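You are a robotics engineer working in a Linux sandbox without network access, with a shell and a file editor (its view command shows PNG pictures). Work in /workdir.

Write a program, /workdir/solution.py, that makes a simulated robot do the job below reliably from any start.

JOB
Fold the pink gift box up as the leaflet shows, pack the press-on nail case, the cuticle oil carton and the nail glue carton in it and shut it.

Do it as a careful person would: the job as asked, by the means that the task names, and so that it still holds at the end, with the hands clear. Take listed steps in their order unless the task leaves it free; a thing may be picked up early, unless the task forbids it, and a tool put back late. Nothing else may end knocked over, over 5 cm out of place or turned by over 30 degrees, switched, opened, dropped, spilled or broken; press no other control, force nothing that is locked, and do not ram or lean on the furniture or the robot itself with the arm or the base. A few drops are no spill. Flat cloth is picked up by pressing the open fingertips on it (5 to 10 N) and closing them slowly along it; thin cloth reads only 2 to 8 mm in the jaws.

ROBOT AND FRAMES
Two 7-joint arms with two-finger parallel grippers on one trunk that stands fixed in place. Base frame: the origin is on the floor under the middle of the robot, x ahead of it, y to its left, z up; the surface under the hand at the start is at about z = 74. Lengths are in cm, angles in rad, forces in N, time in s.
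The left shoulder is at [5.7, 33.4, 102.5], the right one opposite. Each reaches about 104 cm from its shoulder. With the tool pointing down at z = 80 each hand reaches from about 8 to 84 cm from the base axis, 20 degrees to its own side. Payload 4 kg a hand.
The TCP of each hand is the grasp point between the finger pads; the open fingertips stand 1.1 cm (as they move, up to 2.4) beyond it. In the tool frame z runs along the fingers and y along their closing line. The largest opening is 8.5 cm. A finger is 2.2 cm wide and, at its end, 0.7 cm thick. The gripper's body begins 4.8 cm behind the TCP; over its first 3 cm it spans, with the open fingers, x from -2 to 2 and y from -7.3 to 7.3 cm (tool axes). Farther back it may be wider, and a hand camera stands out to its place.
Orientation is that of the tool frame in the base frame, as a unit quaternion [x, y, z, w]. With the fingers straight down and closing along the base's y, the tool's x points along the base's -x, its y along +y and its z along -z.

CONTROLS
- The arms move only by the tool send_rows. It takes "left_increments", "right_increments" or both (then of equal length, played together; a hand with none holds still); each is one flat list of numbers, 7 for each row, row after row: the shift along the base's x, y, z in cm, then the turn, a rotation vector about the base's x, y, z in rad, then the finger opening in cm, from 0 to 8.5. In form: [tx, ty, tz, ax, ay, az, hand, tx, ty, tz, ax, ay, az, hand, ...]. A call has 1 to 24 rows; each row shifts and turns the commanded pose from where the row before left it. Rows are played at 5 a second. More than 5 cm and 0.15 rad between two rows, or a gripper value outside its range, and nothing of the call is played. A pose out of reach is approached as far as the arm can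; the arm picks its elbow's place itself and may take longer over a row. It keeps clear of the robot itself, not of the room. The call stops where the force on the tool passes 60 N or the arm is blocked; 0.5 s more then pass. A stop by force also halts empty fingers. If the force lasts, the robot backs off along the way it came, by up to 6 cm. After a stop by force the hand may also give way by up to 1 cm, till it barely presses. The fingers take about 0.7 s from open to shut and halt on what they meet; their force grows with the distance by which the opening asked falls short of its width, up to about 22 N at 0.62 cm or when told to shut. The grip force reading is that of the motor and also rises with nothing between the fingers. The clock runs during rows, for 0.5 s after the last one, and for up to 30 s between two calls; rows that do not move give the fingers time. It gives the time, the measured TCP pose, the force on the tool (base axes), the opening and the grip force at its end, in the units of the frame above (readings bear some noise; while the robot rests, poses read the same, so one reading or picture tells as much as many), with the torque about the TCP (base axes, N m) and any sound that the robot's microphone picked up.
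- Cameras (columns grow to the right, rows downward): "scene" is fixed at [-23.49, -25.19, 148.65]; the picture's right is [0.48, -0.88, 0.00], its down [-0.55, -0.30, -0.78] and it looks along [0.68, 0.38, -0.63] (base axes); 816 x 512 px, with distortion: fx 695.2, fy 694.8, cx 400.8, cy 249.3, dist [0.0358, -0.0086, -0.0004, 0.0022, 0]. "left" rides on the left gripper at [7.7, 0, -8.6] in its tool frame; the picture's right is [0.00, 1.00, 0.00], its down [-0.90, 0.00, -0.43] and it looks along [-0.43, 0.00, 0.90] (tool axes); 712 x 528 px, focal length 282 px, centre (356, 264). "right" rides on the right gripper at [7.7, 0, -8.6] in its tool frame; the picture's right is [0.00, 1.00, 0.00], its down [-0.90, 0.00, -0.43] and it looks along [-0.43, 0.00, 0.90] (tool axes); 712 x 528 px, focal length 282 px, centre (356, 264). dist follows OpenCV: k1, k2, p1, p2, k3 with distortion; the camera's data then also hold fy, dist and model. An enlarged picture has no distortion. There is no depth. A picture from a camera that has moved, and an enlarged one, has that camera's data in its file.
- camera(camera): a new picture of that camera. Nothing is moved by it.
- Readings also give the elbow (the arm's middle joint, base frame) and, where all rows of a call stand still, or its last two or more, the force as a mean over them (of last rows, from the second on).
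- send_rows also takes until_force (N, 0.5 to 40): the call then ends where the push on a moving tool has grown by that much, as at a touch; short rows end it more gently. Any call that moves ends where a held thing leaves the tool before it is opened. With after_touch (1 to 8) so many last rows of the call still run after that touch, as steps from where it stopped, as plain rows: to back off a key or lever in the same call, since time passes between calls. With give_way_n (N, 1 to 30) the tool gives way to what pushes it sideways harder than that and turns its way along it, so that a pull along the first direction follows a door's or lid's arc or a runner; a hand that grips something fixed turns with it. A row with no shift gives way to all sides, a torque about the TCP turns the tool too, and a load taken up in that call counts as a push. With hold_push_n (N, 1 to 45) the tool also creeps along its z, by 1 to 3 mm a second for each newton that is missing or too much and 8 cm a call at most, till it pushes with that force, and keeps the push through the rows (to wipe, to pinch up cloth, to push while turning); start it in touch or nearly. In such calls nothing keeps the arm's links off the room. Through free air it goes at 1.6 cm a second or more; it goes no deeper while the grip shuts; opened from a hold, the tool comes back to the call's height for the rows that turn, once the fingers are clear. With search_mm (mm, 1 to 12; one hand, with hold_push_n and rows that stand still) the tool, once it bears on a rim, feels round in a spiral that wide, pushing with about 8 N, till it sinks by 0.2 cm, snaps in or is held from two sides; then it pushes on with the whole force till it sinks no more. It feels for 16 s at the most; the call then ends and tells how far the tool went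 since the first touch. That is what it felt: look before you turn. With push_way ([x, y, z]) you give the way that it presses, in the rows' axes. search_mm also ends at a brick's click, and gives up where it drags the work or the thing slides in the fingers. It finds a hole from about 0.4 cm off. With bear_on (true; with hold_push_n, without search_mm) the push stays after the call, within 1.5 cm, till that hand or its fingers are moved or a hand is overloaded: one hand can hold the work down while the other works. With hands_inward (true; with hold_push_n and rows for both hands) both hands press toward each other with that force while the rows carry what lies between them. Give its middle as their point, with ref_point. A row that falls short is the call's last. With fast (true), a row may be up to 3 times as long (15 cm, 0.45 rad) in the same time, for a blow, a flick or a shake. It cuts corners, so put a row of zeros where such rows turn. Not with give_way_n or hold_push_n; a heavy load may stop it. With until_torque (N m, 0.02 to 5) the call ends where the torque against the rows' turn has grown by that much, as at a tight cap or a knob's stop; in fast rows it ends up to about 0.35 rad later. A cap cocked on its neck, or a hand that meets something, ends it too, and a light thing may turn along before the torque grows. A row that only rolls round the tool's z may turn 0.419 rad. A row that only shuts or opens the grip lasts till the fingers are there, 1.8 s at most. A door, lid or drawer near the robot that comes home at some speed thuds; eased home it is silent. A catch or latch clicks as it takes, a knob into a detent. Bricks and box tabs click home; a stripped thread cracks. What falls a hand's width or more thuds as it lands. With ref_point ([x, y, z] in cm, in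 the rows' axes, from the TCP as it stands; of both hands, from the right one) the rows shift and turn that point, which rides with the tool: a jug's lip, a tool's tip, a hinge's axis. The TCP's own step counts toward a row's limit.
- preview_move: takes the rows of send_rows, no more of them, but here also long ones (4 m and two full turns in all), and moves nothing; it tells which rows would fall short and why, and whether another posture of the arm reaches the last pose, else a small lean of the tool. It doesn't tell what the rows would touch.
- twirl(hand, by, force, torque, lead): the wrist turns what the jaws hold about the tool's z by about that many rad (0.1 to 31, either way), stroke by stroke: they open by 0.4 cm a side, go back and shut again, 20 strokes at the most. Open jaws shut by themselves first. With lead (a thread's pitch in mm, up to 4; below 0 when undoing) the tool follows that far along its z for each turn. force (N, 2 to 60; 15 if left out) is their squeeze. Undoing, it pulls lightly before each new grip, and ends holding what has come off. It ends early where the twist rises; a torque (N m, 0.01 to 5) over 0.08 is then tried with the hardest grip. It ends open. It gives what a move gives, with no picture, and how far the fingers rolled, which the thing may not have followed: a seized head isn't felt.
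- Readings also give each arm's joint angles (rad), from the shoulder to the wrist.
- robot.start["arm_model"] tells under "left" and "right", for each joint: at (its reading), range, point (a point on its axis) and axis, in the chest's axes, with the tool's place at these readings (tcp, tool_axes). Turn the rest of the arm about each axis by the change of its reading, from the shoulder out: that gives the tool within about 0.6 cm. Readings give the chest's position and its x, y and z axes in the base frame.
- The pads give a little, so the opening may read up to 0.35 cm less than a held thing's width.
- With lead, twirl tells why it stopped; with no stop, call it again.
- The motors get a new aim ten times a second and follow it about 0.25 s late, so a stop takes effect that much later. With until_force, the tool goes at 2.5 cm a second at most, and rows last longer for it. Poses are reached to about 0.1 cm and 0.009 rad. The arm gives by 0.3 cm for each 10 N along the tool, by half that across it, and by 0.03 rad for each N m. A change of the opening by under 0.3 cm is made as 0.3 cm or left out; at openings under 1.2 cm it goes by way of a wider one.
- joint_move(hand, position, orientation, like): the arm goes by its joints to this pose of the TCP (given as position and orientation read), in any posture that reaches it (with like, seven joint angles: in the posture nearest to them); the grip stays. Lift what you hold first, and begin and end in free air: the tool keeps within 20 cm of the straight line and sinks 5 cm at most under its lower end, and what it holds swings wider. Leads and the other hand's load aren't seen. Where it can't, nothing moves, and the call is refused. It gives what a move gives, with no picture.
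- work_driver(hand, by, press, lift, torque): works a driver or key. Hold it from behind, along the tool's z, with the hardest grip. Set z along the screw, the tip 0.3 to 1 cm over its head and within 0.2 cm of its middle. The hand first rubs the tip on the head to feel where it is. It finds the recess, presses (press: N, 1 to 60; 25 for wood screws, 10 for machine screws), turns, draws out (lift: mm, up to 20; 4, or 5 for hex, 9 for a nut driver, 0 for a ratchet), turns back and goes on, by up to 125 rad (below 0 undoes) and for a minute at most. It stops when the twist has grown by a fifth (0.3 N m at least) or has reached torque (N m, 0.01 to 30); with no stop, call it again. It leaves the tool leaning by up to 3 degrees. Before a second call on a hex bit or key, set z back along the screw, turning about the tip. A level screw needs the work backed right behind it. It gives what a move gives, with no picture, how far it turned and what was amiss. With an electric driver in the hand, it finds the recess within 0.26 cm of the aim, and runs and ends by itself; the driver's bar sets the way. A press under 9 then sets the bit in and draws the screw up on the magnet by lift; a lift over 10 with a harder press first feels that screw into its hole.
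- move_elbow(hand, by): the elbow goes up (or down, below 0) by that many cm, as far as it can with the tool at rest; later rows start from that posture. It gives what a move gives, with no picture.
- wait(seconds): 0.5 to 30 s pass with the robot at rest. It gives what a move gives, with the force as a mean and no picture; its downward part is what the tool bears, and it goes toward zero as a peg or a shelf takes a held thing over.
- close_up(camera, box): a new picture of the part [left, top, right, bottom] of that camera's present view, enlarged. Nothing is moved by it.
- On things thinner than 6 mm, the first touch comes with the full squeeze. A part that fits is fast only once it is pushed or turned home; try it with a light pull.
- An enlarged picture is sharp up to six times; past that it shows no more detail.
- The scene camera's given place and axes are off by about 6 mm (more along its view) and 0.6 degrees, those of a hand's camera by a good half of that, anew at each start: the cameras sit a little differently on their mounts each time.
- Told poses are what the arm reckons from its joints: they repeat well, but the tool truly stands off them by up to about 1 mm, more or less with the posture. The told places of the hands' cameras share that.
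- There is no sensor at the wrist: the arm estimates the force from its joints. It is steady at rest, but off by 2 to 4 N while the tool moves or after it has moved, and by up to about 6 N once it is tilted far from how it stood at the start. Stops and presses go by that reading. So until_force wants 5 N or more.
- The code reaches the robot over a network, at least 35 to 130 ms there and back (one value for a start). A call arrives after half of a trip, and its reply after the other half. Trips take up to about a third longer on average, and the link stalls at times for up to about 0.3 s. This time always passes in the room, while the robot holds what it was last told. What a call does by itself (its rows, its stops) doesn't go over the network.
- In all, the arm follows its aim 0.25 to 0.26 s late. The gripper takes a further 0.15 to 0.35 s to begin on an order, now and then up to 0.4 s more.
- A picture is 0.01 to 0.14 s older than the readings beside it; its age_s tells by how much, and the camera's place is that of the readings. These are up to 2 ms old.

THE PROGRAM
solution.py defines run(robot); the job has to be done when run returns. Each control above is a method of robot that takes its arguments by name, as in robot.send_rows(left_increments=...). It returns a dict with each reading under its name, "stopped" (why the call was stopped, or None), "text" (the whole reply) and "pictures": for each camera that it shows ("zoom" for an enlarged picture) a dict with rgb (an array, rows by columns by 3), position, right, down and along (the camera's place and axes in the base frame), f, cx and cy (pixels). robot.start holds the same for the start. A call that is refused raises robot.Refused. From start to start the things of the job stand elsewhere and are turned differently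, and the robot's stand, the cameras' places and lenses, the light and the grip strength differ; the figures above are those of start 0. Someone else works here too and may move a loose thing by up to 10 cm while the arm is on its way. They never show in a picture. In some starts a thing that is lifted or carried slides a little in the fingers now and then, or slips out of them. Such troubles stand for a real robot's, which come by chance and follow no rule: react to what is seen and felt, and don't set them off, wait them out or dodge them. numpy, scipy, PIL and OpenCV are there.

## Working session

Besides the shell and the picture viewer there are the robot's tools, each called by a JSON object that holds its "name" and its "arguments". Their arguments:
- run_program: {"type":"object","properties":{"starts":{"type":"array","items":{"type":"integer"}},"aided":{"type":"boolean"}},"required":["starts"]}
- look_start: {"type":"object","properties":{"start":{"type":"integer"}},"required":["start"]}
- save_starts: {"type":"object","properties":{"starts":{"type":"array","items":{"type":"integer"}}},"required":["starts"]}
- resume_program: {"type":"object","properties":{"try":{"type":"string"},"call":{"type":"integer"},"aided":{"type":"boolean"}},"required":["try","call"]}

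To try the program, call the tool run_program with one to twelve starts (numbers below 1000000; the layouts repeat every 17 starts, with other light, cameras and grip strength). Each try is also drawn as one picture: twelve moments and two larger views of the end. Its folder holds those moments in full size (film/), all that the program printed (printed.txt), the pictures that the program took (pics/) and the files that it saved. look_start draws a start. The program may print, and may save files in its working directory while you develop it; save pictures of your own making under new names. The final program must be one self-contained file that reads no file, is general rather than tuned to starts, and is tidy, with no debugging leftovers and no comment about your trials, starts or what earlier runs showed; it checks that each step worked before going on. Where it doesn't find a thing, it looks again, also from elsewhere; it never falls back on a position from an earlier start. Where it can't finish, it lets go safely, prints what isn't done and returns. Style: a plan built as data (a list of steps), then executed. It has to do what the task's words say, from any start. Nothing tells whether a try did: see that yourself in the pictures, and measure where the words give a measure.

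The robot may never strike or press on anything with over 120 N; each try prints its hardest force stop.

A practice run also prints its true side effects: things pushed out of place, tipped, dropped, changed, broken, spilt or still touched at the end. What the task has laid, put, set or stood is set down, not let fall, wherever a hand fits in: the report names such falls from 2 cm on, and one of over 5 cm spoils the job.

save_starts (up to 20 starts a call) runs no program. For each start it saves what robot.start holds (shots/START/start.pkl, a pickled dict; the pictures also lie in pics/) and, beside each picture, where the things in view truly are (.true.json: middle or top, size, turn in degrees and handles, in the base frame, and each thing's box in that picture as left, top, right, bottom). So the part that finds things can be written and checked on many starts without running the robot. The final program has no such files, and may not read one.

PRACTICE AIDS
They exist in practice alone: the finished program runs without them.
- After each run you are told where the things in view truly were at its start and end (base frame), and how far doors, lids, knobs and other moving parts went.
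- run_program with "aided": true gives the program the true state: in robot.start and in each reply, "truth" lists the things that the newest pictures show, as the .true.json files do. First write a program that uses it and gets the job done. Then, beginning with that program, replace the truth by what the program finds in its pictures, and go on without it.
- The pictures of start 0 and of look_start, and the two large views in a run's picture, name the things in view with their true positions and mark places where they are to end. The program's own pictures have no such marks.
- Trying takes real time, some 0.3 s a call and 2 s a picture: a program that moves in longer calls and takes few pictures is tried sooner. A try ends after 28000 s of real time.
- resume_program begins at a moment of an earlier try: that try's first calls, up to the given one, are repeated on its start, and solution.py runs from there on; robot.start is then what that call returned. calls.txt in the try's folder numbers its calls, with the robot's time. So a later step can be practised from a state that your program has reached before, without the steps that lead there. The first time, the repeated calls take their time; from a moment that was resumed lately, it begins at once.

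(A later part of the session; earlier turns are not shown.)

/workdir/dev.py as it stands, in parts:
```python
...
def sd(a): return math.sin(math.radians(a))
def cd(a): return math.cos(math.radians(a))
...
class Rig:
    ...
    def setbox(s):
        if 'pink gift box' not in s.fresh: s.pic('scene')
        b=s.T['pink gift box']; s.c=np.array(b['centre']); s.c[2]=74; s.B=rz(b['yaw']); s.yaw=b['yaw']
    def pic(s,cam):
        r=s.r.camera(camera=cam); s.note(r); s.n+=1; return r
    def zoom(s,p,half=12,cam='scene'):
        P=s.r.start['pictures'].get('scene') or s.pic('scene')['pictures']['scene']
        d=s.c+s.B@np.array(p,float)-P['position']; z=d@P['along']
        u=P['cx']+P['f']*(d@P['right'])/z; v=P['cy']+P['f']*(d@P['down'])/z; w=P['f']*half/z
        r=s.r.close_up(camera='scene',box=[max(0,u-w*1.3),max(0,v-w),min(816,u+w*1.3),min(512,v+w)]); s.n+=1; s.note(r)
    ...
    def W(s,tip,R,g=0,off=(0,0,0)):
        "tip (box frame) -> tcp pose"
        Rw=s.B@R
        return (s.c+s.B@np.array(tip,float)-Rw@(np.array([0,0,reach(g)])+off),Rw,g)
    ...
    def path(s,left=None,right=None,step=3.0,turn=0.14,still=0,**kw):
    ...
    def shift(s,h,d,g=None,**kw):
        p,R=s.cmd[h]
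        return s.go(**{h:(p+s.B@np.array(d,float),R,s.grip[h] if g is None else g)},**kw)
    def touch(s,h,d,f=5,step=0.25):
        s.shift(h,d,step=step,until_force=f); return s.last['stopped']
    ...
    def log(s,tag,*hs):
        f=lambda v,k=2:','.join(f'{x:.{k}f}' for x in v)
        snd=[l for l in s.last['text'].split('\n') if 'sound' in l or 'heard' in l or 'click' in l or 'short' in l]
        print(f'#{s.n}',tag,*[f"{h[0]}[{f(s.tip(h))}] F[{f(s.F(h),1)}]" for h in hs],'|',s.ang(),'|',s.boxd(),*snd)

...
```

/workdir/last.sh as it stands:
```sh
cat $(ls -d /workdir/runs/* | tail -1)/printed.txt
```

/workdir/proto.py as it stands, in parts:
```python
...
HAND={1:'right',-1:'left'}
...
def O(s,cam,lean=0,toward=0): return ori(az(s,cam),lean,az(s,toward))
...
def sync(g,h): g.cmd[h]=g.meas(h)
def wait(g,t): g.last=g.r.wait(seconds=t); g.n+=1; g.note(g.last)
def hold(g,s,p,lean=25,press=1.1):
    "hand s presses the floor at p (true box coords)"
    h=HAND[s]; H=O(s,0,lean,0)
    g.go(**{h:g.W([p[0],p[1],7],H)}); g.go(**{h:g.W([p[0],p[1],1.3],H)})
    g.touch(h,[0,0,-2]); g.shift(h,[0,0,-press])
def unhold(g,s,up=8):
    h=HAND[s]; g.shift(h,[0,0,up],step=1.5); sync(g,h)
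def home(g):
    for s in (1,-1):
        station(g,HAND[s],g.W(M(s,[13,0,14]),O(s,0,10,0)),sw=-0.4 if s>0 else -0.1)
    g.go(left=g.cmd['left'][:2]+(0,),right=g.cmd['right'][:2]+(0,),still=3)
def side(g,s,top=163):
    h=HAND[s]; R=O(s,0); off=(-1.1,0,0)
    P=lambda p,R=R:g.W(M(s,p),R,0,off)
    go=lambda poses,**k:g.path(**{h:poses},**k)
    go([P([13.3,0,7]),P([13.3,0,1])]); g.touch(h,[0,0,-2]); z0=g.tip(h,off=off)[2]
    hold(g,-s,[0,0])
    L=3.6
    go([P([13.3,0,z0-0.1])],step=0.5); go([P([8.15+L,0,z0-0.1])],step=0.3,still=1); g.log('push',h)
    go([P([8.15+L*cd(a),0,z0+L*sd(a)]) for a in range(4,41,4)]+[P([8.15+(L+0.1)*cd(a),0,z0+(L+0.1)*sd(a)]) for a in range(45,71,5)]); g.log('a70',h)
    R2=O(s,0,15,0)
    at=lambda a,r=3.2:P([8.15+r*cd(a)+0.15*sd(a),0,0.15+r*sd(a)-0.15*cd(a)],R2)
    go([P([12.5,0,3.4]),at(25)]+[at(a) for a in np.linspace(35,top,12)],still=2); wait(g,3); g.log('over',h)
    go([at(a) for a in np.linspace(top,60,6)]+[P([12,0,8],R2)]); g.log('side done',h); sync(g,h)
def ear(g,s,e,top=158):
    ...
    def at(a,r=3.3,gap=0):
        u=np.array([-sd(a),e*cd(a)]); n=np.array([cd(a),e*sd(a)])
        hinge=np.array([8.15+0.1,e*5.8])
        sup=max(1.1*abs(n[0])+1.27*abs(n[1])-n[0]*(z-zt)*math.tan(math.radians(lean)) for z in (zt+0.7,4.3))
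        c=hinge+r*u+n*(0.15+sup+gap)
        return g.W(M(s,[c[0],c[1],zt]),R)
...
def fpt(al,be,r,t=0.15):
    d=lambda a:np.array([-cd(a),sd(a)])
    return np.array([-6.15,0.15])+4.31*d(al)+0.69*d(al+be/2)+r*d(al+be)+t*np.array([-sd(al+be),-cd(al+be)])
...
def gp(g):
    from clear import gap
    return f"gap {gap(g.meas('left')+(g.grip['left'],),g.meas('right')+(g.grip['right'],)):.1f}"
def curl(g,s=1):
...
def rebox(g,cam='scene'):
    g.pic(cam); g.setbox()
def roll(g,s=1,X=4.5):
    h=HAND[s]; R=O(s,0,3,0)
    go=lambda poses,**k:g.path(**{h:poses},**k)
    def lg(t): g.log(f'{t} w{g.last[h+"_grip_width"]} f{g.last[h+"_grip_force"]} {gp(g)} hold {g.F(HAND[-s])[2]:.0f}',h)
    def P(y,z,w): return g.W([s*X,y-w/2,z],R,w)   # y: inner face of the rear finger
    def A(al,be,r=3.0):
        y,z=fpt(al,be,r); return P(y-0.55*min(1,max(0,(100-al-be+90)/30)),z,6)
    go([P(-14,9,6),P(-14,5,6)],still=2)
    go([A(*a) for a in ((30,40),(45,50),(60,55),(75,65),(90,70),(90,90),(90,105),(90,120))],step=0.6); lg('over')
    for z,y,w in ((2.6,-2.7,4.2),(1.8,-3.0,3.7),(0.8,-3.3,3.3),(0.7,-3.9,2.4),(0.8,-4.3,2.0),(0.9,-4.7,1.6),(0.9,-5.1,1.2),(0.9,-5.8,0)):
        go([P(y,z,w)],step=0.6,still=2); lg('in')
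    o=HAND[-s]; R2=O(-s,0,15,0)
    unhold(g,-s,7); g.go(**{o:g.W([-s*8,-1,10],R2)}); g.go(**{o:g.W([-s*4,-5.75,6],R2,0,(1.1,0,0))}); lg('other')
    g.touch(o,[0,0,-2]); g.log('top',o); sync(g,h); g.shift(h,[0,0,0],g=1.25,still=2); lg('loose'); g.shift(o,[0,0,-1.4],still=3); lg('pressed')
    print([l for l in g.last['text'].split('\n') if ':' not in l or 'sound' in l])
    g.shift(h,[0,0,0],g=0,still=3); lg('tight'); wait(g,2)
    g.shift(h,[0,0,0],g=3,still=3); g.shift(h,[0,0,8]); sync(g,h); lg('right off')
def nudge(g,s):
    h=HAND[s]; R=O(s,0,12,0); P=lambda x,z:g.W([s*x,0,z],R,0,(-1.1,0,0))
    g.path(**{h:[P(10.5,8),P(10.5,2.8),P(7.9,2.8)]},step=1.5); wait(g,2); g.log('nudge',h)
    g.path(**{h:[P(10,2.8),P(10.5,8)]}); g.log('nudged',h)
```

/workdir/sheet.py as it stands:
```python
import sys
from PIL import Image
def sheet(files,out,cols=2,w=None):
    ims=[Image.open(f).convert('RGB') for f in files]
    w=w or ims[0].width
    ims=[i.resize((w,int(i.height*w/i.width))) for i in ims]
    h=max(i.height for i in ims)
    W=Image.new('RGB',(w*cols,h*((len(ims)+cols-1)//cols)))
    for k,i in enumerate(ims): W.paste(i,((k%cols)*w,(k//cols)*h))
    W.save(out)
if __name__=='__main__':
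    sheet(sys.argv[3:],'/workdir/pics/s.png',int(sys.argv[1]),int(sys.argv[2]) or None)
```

{"name": "run_program", "arguments": {"starts": [11], "aided": true}}

```text
start 11: the program ran to its end; ended at 230 s after 99 calls; force stops 0; side effects: none; picture: runs/027_start11/film.png
truly, at the start (base frame, cm): pink gift box middle [37.3, 3.8, 74.1], turned -98.0 degrees; press-on nail case middle [46.6, -30.1, 75.6], turned 156.0 degrees; pink gift box inside top [37.5, 3.8, 74.3], turned -98.0 degrees; cuticle oil carton middle [39.3, -26.8, 75.8], turned 66.0 degrees; nail glue carton middle [33.1, -24.0, 75.6], turned 66.0 degrees; pink gift box left lid wing middle [54.8, 10.7, 74.1], turned to 0.0 degrees (shut 90.0, open 0.0); pink gift box lid middle [53.3, 1.6, 74.1], turned to -0.0 degrees (shut 90.0, open 0.0); pink gift box left back ear middle [46.9, 12.9, 74.1], turned to 0.0 degrees (shut 90.0, open 0.0); pink gift box back wall middle [45.5, 2.7, 74.1], turned to -0.0 degrees (shut 90.0, open 0.0); pink gift box lid flap middle [60.5, 0.5, 74.1], turned to 0.0 degrees (shut 90.0, open 0.0); pink gift box right lid wing middle [52.2, -7.7, 74.1], turned to 0.0 degrees (shut 90.0, open 0.0); pink gift box left side middle [38.7, 14.0, 74.1], turned to 0.0 degrees (shut 90.0, open 0.0); pink gift box right back ear middle [44.0, -7.5, 74.1], turned to 0.0 degrees (shut 90.0, open 0.0); pink gift box right side middle [35.8, -6.4, 74.1], turned to 0.0 degrees (shut 90.0, open 0.0); pink gift box left front ear middle [30.3, 15.2, 74.1], turned to -0.0 degrees (shut 90.0, open 0.0); pink gift box front wall middle [29.0, 5.0, 74.1], turned to -0.0 degrees (shut 90.0, open 0.0)
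truly, at the end (base frame, cm): pink gift box middle [36.9, 4.1, 74.2], turned -95.0 degrees; press-on nail case middle [46.6, -30.1, 75.6], turned 156.0 degrees; pink gift box inside top [37.1, 4.0, 74.3], turned -95.0 degrees; cuticle oil carton middle [39.3, -26.8, 75.8], turned 66.0 degrees; nail glue carton middle [33.1, -24.0, 75.6], turned 66.0 degrees; pink gift box left side middle [37.6, 12.3, 76.3], turned to 87.5 degrees (shut 90.0, open 0.0); pink gift box right side middle [36.0, -6.1, 74.9], turned to 21.5 degrees (shut 90.0, open 0.0); pink gift box left back ear middle [43.5, 9.3, 76.4], turned to 82.7 degrees (shut 90.0, open 0.0); pink gift box right back ear middle [44.2, -6.8, 74.9], turned to -1.3 degrees (shut 90.0, open 0.0); pink gift box left front ear middle [31.3, 10.1, 76.4], turned to 85.0 degrees (shut 90.0, open 0.0); pink gift box right front ear middle [27.5, -5.3, 74.9], turned to -0.3 degrees (shut 90.0, open 0.0); pink gift box inner wall middle [30.0, 4.7, 79.4], turned to 34.2 degrees (shut 90.0, open 0.0); pink gift box wall top middle [28.2, 4.8, 77.8], turned to 57.8 degrees (shut 90.0, open 0.0); pink gift box front wall middle [29.4, 4.7, 75.8], turned to 50.9 degrees (shut 90.0, open 0.0); pink gift box back wall middle [45.2, 3.3, 74.2], turned to -0.1 degrees (shut 90.0, open 0.0); pink gift box left lid wing middle [54.0, 11.9, 74.2], turned to 0.1 degrees (shut 90.0, open 0.0)
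truly, parts that move: pink gift box left lid wing turns from 90 (shut) to 0 (open) degrees: 0 at the start, 0 to 0.1 on the way, 0.1 at the end; pink gift box lid turns from 90 (shut) to 0 (open) degrees: -0 at the start, -0.1 to 0.1 on the way, 0.1 at the end; pink gift box left back ear turns from 90 (shut) to 0 (open) degrees: 0 at the start, -59.5 to 145.3 on the way, 82.7 at the end; pink gift box back wall turns from 90 (shut) to 0 (open) degrees: -0 at the start, -0.1 to 0.2 on the way, -0.1 at the end; pink gift box lid flap turns from 90 (shut) to 0 (open) degrees: 0 at the start, 0 to 0 on the way, 0 at the end; pink gift box right lid wing turns from 90 (shut) to 0 (open) degrees: 0 at the start, 0 to 0 on the way, -0 at the end; pink gift box left side turns from 90 (shut) to 0 (open) degrees: 0 at the start, 0 to 154.9 on the way, 87.5 at the end; pink gift box right back ear turns from 90 (shut) to 0 (open) degrees: 0 at the start, -1.5 to 0.1 on the way, -1.3 at the end
e l[-9.30,-0.00,2.49] F[-7.3,-0.3,2.2] | Ls=92 | box -0.0,0.2,0.1,0 t0
#59 nudged l[-11.55,0.01,7.69] F[1.0,0.8,-0.7] | Ls=88 | box -0.0,0.2,0.1,0 t0
#62 ears |  | box 0.0,0.0,0.2,0 t0
#68 held gap 7.6 l[-2.10,0.13,0.63] F[-1.4,-3.0,25.5] |  | box 0.0,0.0,0.1,0 t0
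#70 push r[2.02,-16.41,0.04] F[3.3,-8.3,4.3] |  | box 0.0,0.0,0.1,0 t0
#71 a40 r[2.20,-15.65,2.34] F[4.0,-11.5,3.6] | fw=6 wt=9 iw=8 | box 0.1,0.3,0.1,1 t0
#72 in r[1.99,-12.55,3.85] F[1.0,-4.9,0.0] | wt=38 iw=32 | box 0.0,0.5,0.1,1 t0
holder shift 0.49566190134045984
#74 wall gap 3.9 r[1.97,-4.18,5.93] F[-0.2,-0.1,2.5] | Ls=86 Lfe=91 fw=90 wt=35 iw=26 | box 0.0,0.5,0.1,1 t0
#75 rel gap 12.3 r[2.00,-15.04,7.64] F[1.3,-0.2,1.7] | Lfe=84 fw=48 wt=18 iw=14 | box 0.1,0.5,0.1,1 t0
#78 over w6.35 f2.2 gap 0.2 hold 21 r[4.35,-5.59,3.63] F[2.8,2.5,5.8] | Lfe=88 fw=83 wt=70 iw=30 | box 0.0,0.0,0.1,0 t0
#79 in w4.67 f2.2 gap 0.1 hold 21 r[4.37,-4.68,2.84] F[0.7,0.1,6.1] | Ls=88 Lfe=91 fw=87 wt=83 iw=29 | box 0.0,0.0,0.1,0 t0
#80 in w4.33 f6.2 gap 0.1 hold 21 r[4.36,-4.68,2.17] F[0.9,-0.4,9.6] | Ls=90 fw=89 wt=98 iw=32 | box 0.0,0.0,0.1,0 t0
#81 in w4.14 f9.6 gap -0.1 hold 22 r[4.32,-4.83,1.35] F[1.7,-1.1,11.6] | Lfe=90 iw=58 | box 0.0,0.0,0.1,0 t0
#82 in w4.14 f14.3 gap -0.0 hold 22 r[4.31,-4.85,1.26] F[1.4,0.1,10.6] |  | box 0.0,0.0,0.1,0 t0
#83 in w4.14 f13.9 gap -0.0 hold 22 r[4.31,-4.87,1.25] F[0.5,3.6,7.8] |  | box 0.0,0.0,0.1,0 t0
#84 in w4.14 f14.1 gap -0.0 hold 22 r[4.30,-4.90,1.26] F[0.0,5.5,5.9] | iw=59 | box 0.0,-0.1,0.1,0 t0
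#85 in w4.14 f14.6 gap -0.0 hold 22 r[4.30,-5.00,1.25] F[1.5,7.3,6.0] |  | box 0.0,-0.2,0.1,-1 t0
#86 in w4.14 f13.8 gap -0.0 hold 22 r[4.29,-5.03,1.29] F[1.3,7.4,6.3] |  | box 0.0,-0.2,0.1,-1 t0
#89 other w4.14 f13.6 gap 2.0 hold -1 r[4.24,-5.51,1.28] F[0.9,1.6,5.2] |  | box -0.0,-0.6,0.1,-1 t0
#90 top l[-2.90,-5.67,4.54] F[0.6,2.1,0.4] | wt=97 iw=60 | box -0.0,-0.6,0.1,0 t0
#91 loose w4.1 f13.1 gap 0.4 hold 1 r[4.23,-5.54,1.26] F[1.4,-1.2,-1.6] |  | box -0.1,-0.7,0.1,0 t0
#92 pressed w4.1 f13.5 gap 0.3 hold 21 r[4.23,-5.55,1.27] F[1.3,-1.2,-1.5] |  | box -0.1,-0.7,0.1,0 t0
[]
#93 tight w4.1 f13.8 gap 0.3 hold 21 r[4.24,-5.55,1.30] F[1.3,-1.1,-1.4] |  | box -0.1,-0.7,0.1,0 t0
STOP stopped in row 3 (right hand): the held thing left the tool; the commanded pose is now the measured one
#96 right off w3.0 f0.1 gap 0.6 hold 2 r[4.27,-5.44,7.36] F[0.8,-1.1,0.3] | Rfe=-0 fw=84 wt=85 iw=40 | box -0.3,-1.1,0.2,2 t0
#99 tray | Ls=88 Lfe=85 fw=51 wt=58 iw=34 | box -0.4,-1.2,0.2,2 t0
```

```bash
cd /workdir; sh last.sh | head -16 | cut -c1-170
```

```text
#12 push l[-13.56,-0.11,-0.02] F[-12.4,-0.0,4.3] |  | box 0.0,0.0,0.1,0 t0
#13 a70 l[-10.64,-0.05,3.52] F[-2.4,0.9,1.6] | Ls=73 | box 0.0,0.0,0.1,0 t0
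#15 over l[-6.29,-0.09,1.30] F[-5.0,-2.1,7.9] | Ls=155 Lfe=-60 Lbe=-60 | box 0.0,0.0,0.1,0 t0
#16 side done l[-13.06,-0.10,7.75] F[1.0,1.3,-0.2] | Ls=87 Lfe=-28 Lbe=-28 | box 0.0,0.0,0.1,0 t0
#27 push r[13.53,0.07,0.04] F[12.9,0.4,4.6] |  | box 0.0,0.0,0.1,0 t0
#28 a70 r[11.19,0.04,3.91] F[14.2,-2.4,12.8] | Rs=64 | box 0.0,0.0,0.1,0 t0
#30 over r[6.27,0.08,0.95] F[0.0,0.6,-0.1] | Rs=21 | box 0.0,0.0,0.1,0 t0
#31 side done r[13.16,0.08,7.77] F[1.7,-0.5,0.5] |  | box 0.0,0.0,0.1,0 t0
#34 ear over r[4.96,-3.57,1.65] F[2.0,-1.2,1.0] | Rfe=-1 | box -0.0,0.1,0.1,0 t0
#35 ear done r[6.39,-9.62,7.68] F[0.3,-1.4,1.6] |  | box -0.0,0.1,0.1,0 t0
#38 ear over r[4.99,3.56,1.57] F[1.7,-1.0,1.2] | Rbe=-2 | box -0.0,0.1,0.1,0 t0
#39 ear done r[6.39,9.67,7.61] F[1.9,-1.4,-0.8] |  | box -0.0,0.1,0.1,0 t0
#41 nudge r[8.92,-0.04,2.49] F[2.1,-0.8,0.5] |  | box -0.0,0.1,0.1,0 t0
#42 nudged r[11.55,-0.06,7.72] F[1.4,-2.5,0.5] |  | box 0.1,0.1,0.1,0 t0
#51 ear over l[-4.97,-3.48,1.61] F[2.0,-0.4,-1.0] | Ls=80 Lfe=145 | box -0.0,0.1,0.1,0 t0
#52 ear done l[-6.37,-9.63,7.56] F[1.3,0.1,-0.6] | Ls=78 Lfe=84 | box -0.0,0.1,0.1,0 t0
```

```bash
cd /workdir; cat > solution.py <<'E'
from sys import path; path.insert(0,'/workdir')
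from proto import *
def run(robot):
    robot.camera(camera='right'); robot.camera(camera='left')
E
```

```text
(no output)
```

{"name": "resume_program", "arguments": {"try": "runs/027_start11", "call": 83}}

```text
start 11: the program ran to its end; ended at 191 s after 2 calls; force stops 0; side effects: nail box is still touched; nail box front is still touched; nail box inner is still touched; picture: runs/028_start11/film.png
truly, at the start (base frame, cm): pink gift box middle [37.3, 3.8, 74.1], turned -98.0 degrees; press-on nail case middle [46.6, -30.1, 75.6], turned 156.0 degrees; pink gift box inside top [37.5, 3.8, 74.3], turned -98.0 degrees; cuticle oil carton middle [39.3, -26.8, 75.8], turned 66.0 degrees; nail glue carton middle [33.1, -24.0, 75.6], turned 66.0 degrees; pink gift box left lid wing middle [54.8, 10.7, 74.1], turned to 0.0 degrees (shut 90.0, open 0.0); pink gift box lid middle [53.3, 1.6, 74.1], turned to -0.0 degrees (shut 90.0, open 0.0); pink gift box left back ear middle [46.9, 12.9, 74.1], turned to 0.0 degrees (shut 90.0, open 0.0); pink gift box back wall middle [45.5, 2.7, 74.1], turned to -0.0 degrees (shut 90.0, open 0.0); pink gift box lid flap middle [60.5, 0.5, 74.1], turned to 0.0 degrees (shut 90.0, open 0.0); pink gift box right lid wing middle [52.2, -7.7, 74.1], turned to 0.0 degrees (shut 90.0, open 0.0); pink gift box left side middle [38.7, 14.0, 74.1], turned to 0.0 degrees (shut 90.0, open 0.0); pink gift box right back ear middle [44.0, -7.5, 74.1], turned to 0.0 degrees (shut 90.0, open 0.0); pink gift box right side middle [35.8, -6.4, 74.1], turned to 0.0 degrees (shut 90.0, open 0.0); pink gift box left front ear middle [30.3, 15.2, 74.1], turned to -0.0 degrees (shut 90.0, open 0.0); pink gift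 box front wall middle [29.0, 5.0, 74.1], turned to -0.0 degrees (shut 90.0, open 0.0)
truly, at the end (base frame, cm): pink gift box middle [38.0, 3.6, 74.1], turned -97.0 degrees; press-on nail case middle [46.6, -30.1, 75.6], turned 156.0 degrees; pink gift box inside top [38.1, 3.6, 74.3], turned -97.0 degrees; cuticle oil carton middle [39.3, -26.8, 75.8], turned 66.0 degrees; pink gift box inner wall middle [33.3, 4.2, 76.4], turned to 58.6 degrees (shut 90.0, open 0.0); pink gift box wall top middle [32.1, 4.4, 78.4], turned to 98.5 degrees (shut 90.0, open 0.0); pink gift box front wall middle [31.8, 4.4, 76.3], turned to 88.5 degrees (shut 90.0, open 0.0); pink gift box left side middle [39.0, 11.7, 76.3], turned to 90.4 degrees (shut 90.0, open 0.0); pink gift box left back ear middle [44.7, 8.6, 76.3], turned to 82.9 degrees (shut 90.0, open 0.0); pink gift box right front ear middle [28.2, -5.4, 74.9], turned to -1.0 degrees (shut 90.0, open 0.0); pink gift box right side middle [36.7, -6.4, 74.9], turned to 21.3 degrees (shut 90.0, open 0.0); pink gift box back wall middle [46.2, 2.6, 74.1], turned to 0.1 degrees (shut 90.0, open 0.0); pink gift box right back ear middle [44.9, -7.5, 74.9], turned to -1.4 degrees (shut 90.0, open 0.0); pink gift box lid middle [54.0, 1.6, 74.2], turned to -0.1 degrees (shut 90.0, open 0.0); pink gift box left lid wing middle [55.4, 10.8, 74.2], turned to -0.0 degrees (shut 90.0, open 0.0); pink gift box right lid wing middle [53.1, -7.6, 74.2], turned to -0.0 degrees (shut 90.0, open 0.0)
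truly, parts that move: pink gift box left lid wing turns from 90 (shut) to 0 (open) degrees: 0 at the start, 0 to 0 on the way, -0 at the end; pink gift box lid turns from 90 (shut) to 0 (open) degrees: -0 at the start, -0.1 to -0 on the way, -0.1 at the end; pink gift box left back ear turns from 90 (shut) to 0 (open) degrees: 0 at the start, -59.5 to 145.3 on the way, 82.9 at the end; pink gift box back wall turns from 90 (shut) to 0 (open) degrees: -0 at the start, -0 to 0.2 on the way, 0.1 at the end; pink gift box lid flap turns from 90 (shut) to 0 (open) degrees: 0 at the start, 0 to 0 on the way, 0 at the end; pink gift box right lid wing turns from 90 (shut) to 0 (open) degrees: 0 at the start, 0 to 0 on the way, -0 at the end; pink gift box left side turns from 90 (shut) to 0 (open) degrees: 0 at the start, 0 to 154.9 on the way, 90.4 at the end; pink gift box right back ear turns from 90 (shut) to 0 (open) degrees: 0 at the start, -1.5 to 0.1 on the way, -1.4 at the end
```

```bash
cd /workdir; d=$(ls -d runs/* | tail -1); ls $d/pics $d/film; python sheet.py 2 0 $(ls $d/pics/*right.png | tail -1) $(ls $d/pics/*left.png | tail -1)
```

```text
runs/028_start11/film:
00_0s.png
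01_22s.png
02_33s.png
03_52s.png
04_68s.png
05_83s.png
06_95s.png
07_108s.png
08_123s.png
09_150s.png
10_170s.png
11_191s.png

runs/028_start11/pics:
108_right.json
108_right.png
109_left.json
109_left.png
```

View /workdir/pics/s.png

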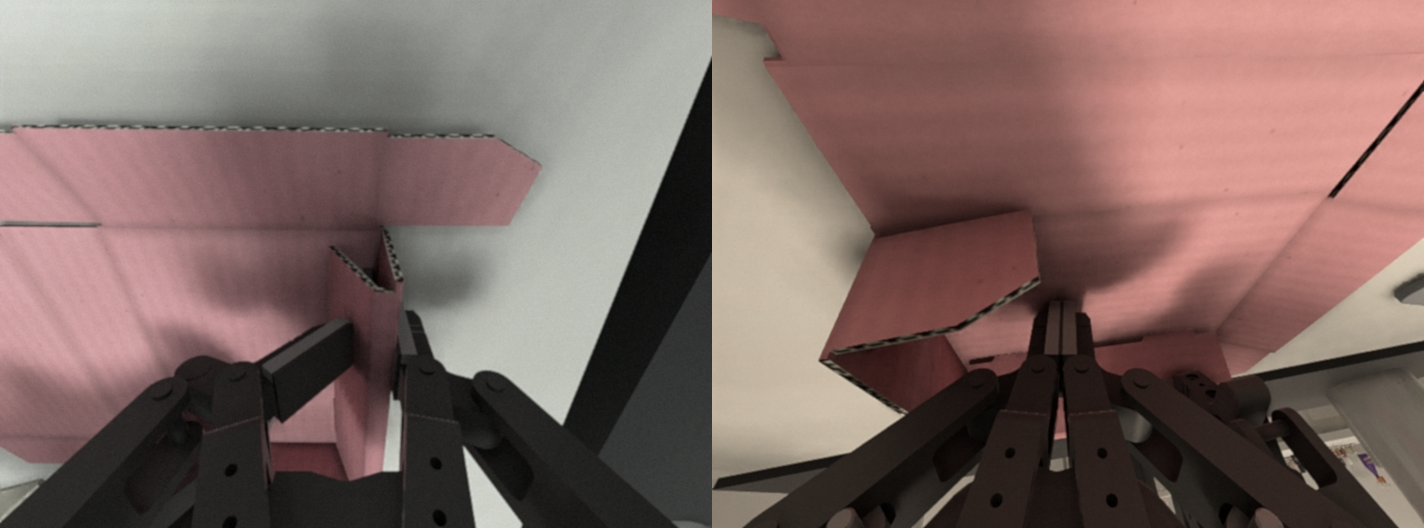

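```bash
cd /workdir; python - <<'E'
s=open('/workdir/proto.py').read()
s=s.replace("go([P([12.5,0,3.4]),at(25)]+[at(a) for a in np.linspace(35,top,12)]","go([P([11.2,0,3.3]),P([13.2,0,2.6]),P([13.2,0,0.6],R2),at(12,3.3)]+[at(a) for a in np.linspace(25,top,13)]")
s=s.replace("for a in range(45,71,5)]); g.log('a70',h)","for a in range(45,76,5)]); g.log('a70',h)").replace("8.15+(L+0.1)*cd(a),0,z0+(L+0.1)*sd(a)","8.15+(L+0.2)*cd(a),0,z0+(L+0.2)*sd(a)")
a=s.index("def roll"); b=s.index("def nudge")
s=s[:a]+'''def roll(g,s=1,X=4.5):
    h=HAND[s]; o=HAND[-s]
    go=lambda poses,**k:g.path(**{h:poses},**k)
    def lg(t,h=h): g.log(f'{t} w{g.last[h+"_grip_width"]} f{g.last[h+"_grip_force"]} {gp(g)}',h)
    def P(y,z,w,lean):   # y,z: inner tip edge of the rear finger
        R=Rot.from_euler('x',lean,degrees=True).as_matrix()@O(s,0,5,0)
        return g.W(np.array([s*X,y,z])-w/2*np.array([0,cd(lean),sd(lean)]),R,w)
    def A(al,be,w,lean,r=3.4):
        y,z=fpt(al,be,r); return P(y-0.5*min(1,max(0,(200-al-be)/50)),z,w,lean)
    go([P(-14,9,6,20),P(-14,5.5,6,20)],still=2)
    go([A(*a) for a in ((30,40,6,20),(45,50,6,20),(60,55,6,20),(75,65,6,25),(88,75,6,25),(90,90,5.5,25),(90,105,4.8,20))],step=0.6); lg('over')
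    for be,lean in ((120,14),(135,6),(147,0),(158,0)):
        y,z=fpt(90,be,3.3); go([P(y,z,(y+6.3)/cd(lean),lean)],step=0.6,still=1); lg(f'{be}')
    go([P(-4.7,1.5,1.6,0)],still=2); lg('pinch')
    R2=O(-s,0,12,0); Q=lambda y,z,w:g.W([-s*4.3,y,z],R2,w)
    unhold(g,-s,7); g.go(**{o:g.W([-s*8,-2,10],R2,6)}); g.path(**{o:[Q(-4.7,7,6),Q(-4.7,0.75,6)]}); lg('other',o)
    g.path(**{o:[Q(-4.6,0.75,3.8),Q(-5.1,0.75,2.4)]},still=2); lg('near',o)
    g.path(**{o:[Q(-5.8,0.75,0)],h:[P(-5.8,1.5,0,0)]},still=5); lg('both',o); lg('both')
    print([l for l in g.last['text'].split('\\n') if ':' not in l or 'sound' in l])
    go([P(-4.3,1.5,3,0)],still=2); g.shift(h,[0,0,5.5]); sync(g,h); R=O(s,0,5,0)
    go([g.W([s*X,-5.75,7,],R,0),g.W([s*X,-5.75,5.6],R,0)],still=3); g.touch(h,[0,0,-2]); lg('top'); sync(g,o)
    g.shift(o,[0,0,0],g=1.25,still=2); lg('loose',o); g.shift(h,[0,0,-1.4],still=3); lg('pressed')
    print([l for l in g.last['text'].split('\\n') if ':' not in l or 'sound' in l])
    g.shift(o,[0,0,0],g=0,still=3); lg('tight',o); wait(g,2)
    g.shift(o,[0,0,0],g=3,still=3); g.shift(o,[0,0,8]); sync(g,o); lg('off',o); unhold(g,s,5)
'''+s[b:]
open('/workdir/proto.py','w').write(s)
E
cat > solution.py <<'E'
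from sys import path; path.insert(0,'/workdir')
from proto import *
def run(robot):
    g=Rig(robot)
    def apart(): g.go(left=g.W([-13,0,14],O(-1,0,10,0)),right=g.W([13,0,14],O(1,0,10,0)))
    home(g); g.pic('scene')
    side(g,-1); unhold(g,1); apart(); g.pic('scene')
    side(g,1)
    ear(g,1,-1); ear(g,1,1); nudge(g,1); unhold(g,-1); apart()
    hold(g,1,[1,0]); ear(g,-1,-1); ear(g,-1,1); nudge(g,-1); unhold(g,1); apart(); rebox(g); g.log('ears')
    curl(g); g.setbox(); roll(g); apart(); g.zoom([0,0,2]); g.log('tray')
E
```

```text
(no output)
```

{"name": "run_program", "arguments": {"starts": [11], "aided": true}}

```text
start 11: the program ran to its end; ended at 220 s after 101 calls; force stops 0; side effects: none; picture: runs/029_start11/film.png
truly, at the start (base frame, cm): pink gift box middle [37.3, 3.8, 74.1], turned -98.0 degrees; press-on nail case middle [46.6, -30.1, 75.6], turned 156.0 degrees; pink gift box inside top [37.5, 3.8, 74.3], turned -98.0 degrees; cuticle oil carton middle [39.3, -26.8, 75.8], turned 66.0 degrees; nail glue carton middle [33.1, -24.0, 75.6], turned 66.0 degrees; pink gift box left lid wing middle [54.8, 10.7, 74.1], turned to 0.0 degrees (shut 90.0, open 0.0); pink gift box lid middle [53.3, 1.6, 74.1], turned to -0.0 degrees (shut 90.0, open 0.0); pink gift box left back ear middle [46.9, 12.9, 74.1], turned to 0.0 degrees (shut 90.0, open 0.0); pink gift box back wall middle [45.5, 2.7, 74.1], turned to -0.0 degrees (shut 90.0, open 0.0); pink gift box lid flap middle [60.5, 0.5, 74.1], turned to 0.0 degrees (shut 90.0, open 0.0); pink gift box right lid wing middle [52.2, -7.7, 74.1], turned to 0.0 degrees (shut 90.0, open 0.0); pink gift box left side middle [38.7, 14.0, 74.1], turned to 0.0 degrees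 (shut 90.0, open 0.0); pink gift box right back ear middle [44.0, -7.5, 74.1], turned to 0.0 degrees (shut 90.0, open 0.0); pink gift box right side middle [35.8, -6.4, 74.1], turned to 0.0 degrees (shut 90.0, open 0.0); pink gift box left front ear middle [30.3, 15.2, 74.1], turned to -0.0 degrees (shut 90.0, open 0.0); pink gift box front wall middle [29.0, 5.0, 74.1], turned to -0.0 degrees (shut 90.0, open 0.0)
truly, at the end (base frame, cm): pink gift box middle [38.0, 3.7, 74.2], turned -97.0 degrees; press-on nail case middle [46.6, -30.1, 75.6], turned 156.0 degrees; pink gift box inside top [38.2, 3.7, 74.3], turned -97.0 degrees; cuticle oil carton middle [39.3, -26.8, 75.8], turned 66.0 degrees; nail glue carton middle [33.1, -24.0, 75.6], turned 66.0 degrees; pink gift box right side middle [37.1, -4.4, 76.3], turned to 90.1 degrees (shut 90.0, open 0.0); pink gift box left side middle [39.0, 11.8, 76.3], turned to 89.5 degrees (shut 90.0, open 0.0); pink gift box left back ear middle [44.8, 8.7, 76.3], turned to 82.6 degrees (shut 90.0, open 0.0); pink gift box right front ear middle [31.6, -1.0, 76.3], turned to 89.5 degrees (shut 90.0, open 0.0); pink gift box right back ear middle [43.4, -2.7, 76.3], turned to 83.6 degrees (shut 90.0, open 0.0); pink gift box left front ear middle [32.9, 9.8, 76.3], turned to 89.5 degrees (shut 90.0, open 0.0); pink gift box wall top middle [32.2, 4.4, 78.4], turned to 92.2 degrees (shut 90.0, open 0.0); pink gift box inner wall middle [32.6, 4.3, 76.3], turned to 86.9 degrees (shut 90.0, open 0.0); pink gift box front wall middle [31.9, 4.4, 76.3], turned to 89.3 degrees (shut 90.0, open 0.0); pink gift box back wall middle [46.3, 2.7, 74.2], turned to -0.2 degrees (shut 90.0, open 0.0); pink gift box left lid wing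 middle [55.4, 11.0, 74.2], turned to 0.0 degrees (shut 90.0, open 0.0)
truly, parts that move: pink gift box left lid wing turns from 90 (shut) to 0 (open) degrees: 0 at the start, 0 to 0 on the way, 0 at the end; pink gift box lid turns from 90 (shut) to 0 (open) degrees: -0 at the start, -0.1 to -0 on the way, 0 at the end; pink gift box left back ear turns from 90 (shut) to 0 (open) degrees: 0 at the start, -56.3 to 145 on the way, 82.6 at the end; pink gift box back wall turns from 90 (shut) to 0 (open) degrees: -0 at the start, -0.2 to 0.2 on the way, -0.2 at the end; pink gift box lid flap turns from 90 (shut) to 0 (open) degrees: 0 at the start, 0 to 0 on the way, 0 at the end; pink gift box right lid wing turns from 90 (shut) to 0 (open) degrees: 0 at the start, 0 to 0 on the way, -0 at the end; pink gift box left side turns from 90 (shut) to 0 (open) degrees: 0 at the start, 0 to 154 on the way, 89.5 at the end; pink gift box right back ear turns from 90 (shut) to 0 (open) degrees: 0 at the start, -60.6 to 146.5 on the way, 83.6 at the end

#56 ear done l[-6.37,9.65,7.62] F[0.3,-0.3,-1.1] | Ls=78 Lbe=83 | box -0.0,0.1,0.1,0 t0
#58 nudge l[-9.28,0.05,2.51] F[-4.6,-0.6,0.5] | Ls=92 | box -0.0,0.1,0.1,0 t0
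#59 nudged l[-11.57,0.06,7.81] F[2.0,-0.6,0.3] | Ls=87 | box -0.0,0.1,0.1,0 t0
#62 ears |  | box 0.0,0.0,0.1,0 t0
#68 held gap 7.6 l[-2.07,0.15,0.63] F[-4.0,-3.7,26.0] |  | box 0.0,0.0,0.1,0 t0
#70 push r[2.06,-16.36,0.04] F[3.5,-7.3,3.5] |  | box -0.0,0.1,0.1,0 t0
#71 a40 r[2.22,-15.66,2.21] F[4.8,-10.4,3.2] | fw=7 wt=8 iw=7 | box 0.0,0.4,0.1,1 t0
#72 in r[2.05,-12.53,4.03] F[0.7,-2.9,3.3] | fw=5 wt=54 iw=16 | box 0.0,0.6,0.1,1 t0
holder shift 0.5323955563487272
#74 wall gap 3.9 r[1.97,-4.17,5.88] F[0.1,-0.8,3.7] | Ls=85 Rs=85 Lfe=89 Rfe=89 fw=87 wt=52 iw=13 | box 0.1,0.6,0.1,1 t0
#75 rel gap 12.3 r[2.03,-15.07,7.61] F[3.1,0.4,0.3] | Lfe=84 Rfe=83 fw=46 wt=27 iw=6 | box 0.1,0.6,0.1,1 t0
#78 over w5.02 f1.4 gap 2.0 r[4.45,-4.60,3.52] F[1.2,-1.2,6.6] | Ls=87 Rs=87 Lfe=98 Rfe=98 fw=91 wt=77 iw=19 | box 0.0,0.0,0.1,0 t0
#79 120 w3.91 f0.8 gap 1.1 r[4.47,-4.56,2.90] F[-0.3,-2.4,3.5] | Ls=90 Rs=90 Lfe=94 Rfe=93 wt=96 iw=17 | box 0.0,0.0,0.1,0 t0
#80 135 w3.46 f4.3 gap 0.5 r[4.52,-4.68,2.45] F[1.3,-1.6,2.6] | Lfe=92 Rfe=92 wt=98 iw=26 | box 0.0,0.0,0.1,0 t0
#81 147 w2.89 f4.2 gap 0.2 r[4.49,-4.98,2.19] F[2.2,-3.1,7.5] | iw=39 | box 0.0,0.0,0.1,0 t0
#82 158 w2.36 f4.0 gap 0.2 r[4.48,-5.25,1.81] F[2.0,-3.1,7.9] | Lfe=91 Rfe=91 iw=52 | box 0.0,0.0,0.1,0 t0
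#83 pinch w2.13 f11.2 gap 0.2 r[4.47,-5.40,1.76] F[1.9,-0.9,7.4] | Lfe=90 Rfe=90 fw=90 iw=58 | box 0.0,0.0,0.1,0 t0
#86 other w6.0 f0.1 gap 1.4 l[-4.35,-4.73,0.70] F[0.1,0.6,0.4] | iw=59 | box 0.0,0.0,0.1,0 t0
#87 near w2.55 f4.4 gap 1.3 l[-4.32,-5.12,0.70] F[0.5,0.8,0.9] | wt=97 iw=60 | box 0.0,0.0,0.1,0 t0
#88 both w0.91 f20.5 gap 1.4 l[-4.35,-5.85,0.75] F[0.1,0.7,0.2] | Ls=89 wt=72 iw=109 | box -0.1,0.1,0.2,0 t0
#88 both w0.91 f22.7 gap 1.4 r[4.44,-5.80,1.75] F[1.9,-1.1,9.1] |  | box -0.1,0.1,0.2,0 t0
[]
#92 top w0.0 f18.7 gap 2.1 r[4.54,-5.75,4.86] F[1.7,0.7,1.3] |  | box -0.1,0.1,0.2,0 t0
#93 loose w1.25 f0.1 gap 2.1 l[-4.35,-5.86,0.71] F[-0.3,0.4,-1.7] | wt=76 iw=103 | box -0.1,0.1,0.2,0 t0
#94 pressed w0.0 f15.9 gap 2.0 r[4.50,-5.58,4.63] F[6.7,0.7,24.5] | wt=90 iw=89 | box -0.1,0.1,0.1,0 t0 heard: click, click
[]
#95 tight w0.91 f25.2 gap 2.0 l[-4.36,-5.87,0.75] F[-0.5,1.5,-2.2] | wt=92 | box -0.1,0.1,0.2,0 t0
#98 off w3.04 f0.1 gap 1.9 l[-4.36,-5.90,8.84] F[0.9,1.0,-0.5] | iw=87 | box -0.1,0.1,0.2,0 t0
#101 tray |  | box -0.1,-0.0,0.2,0 t0
```

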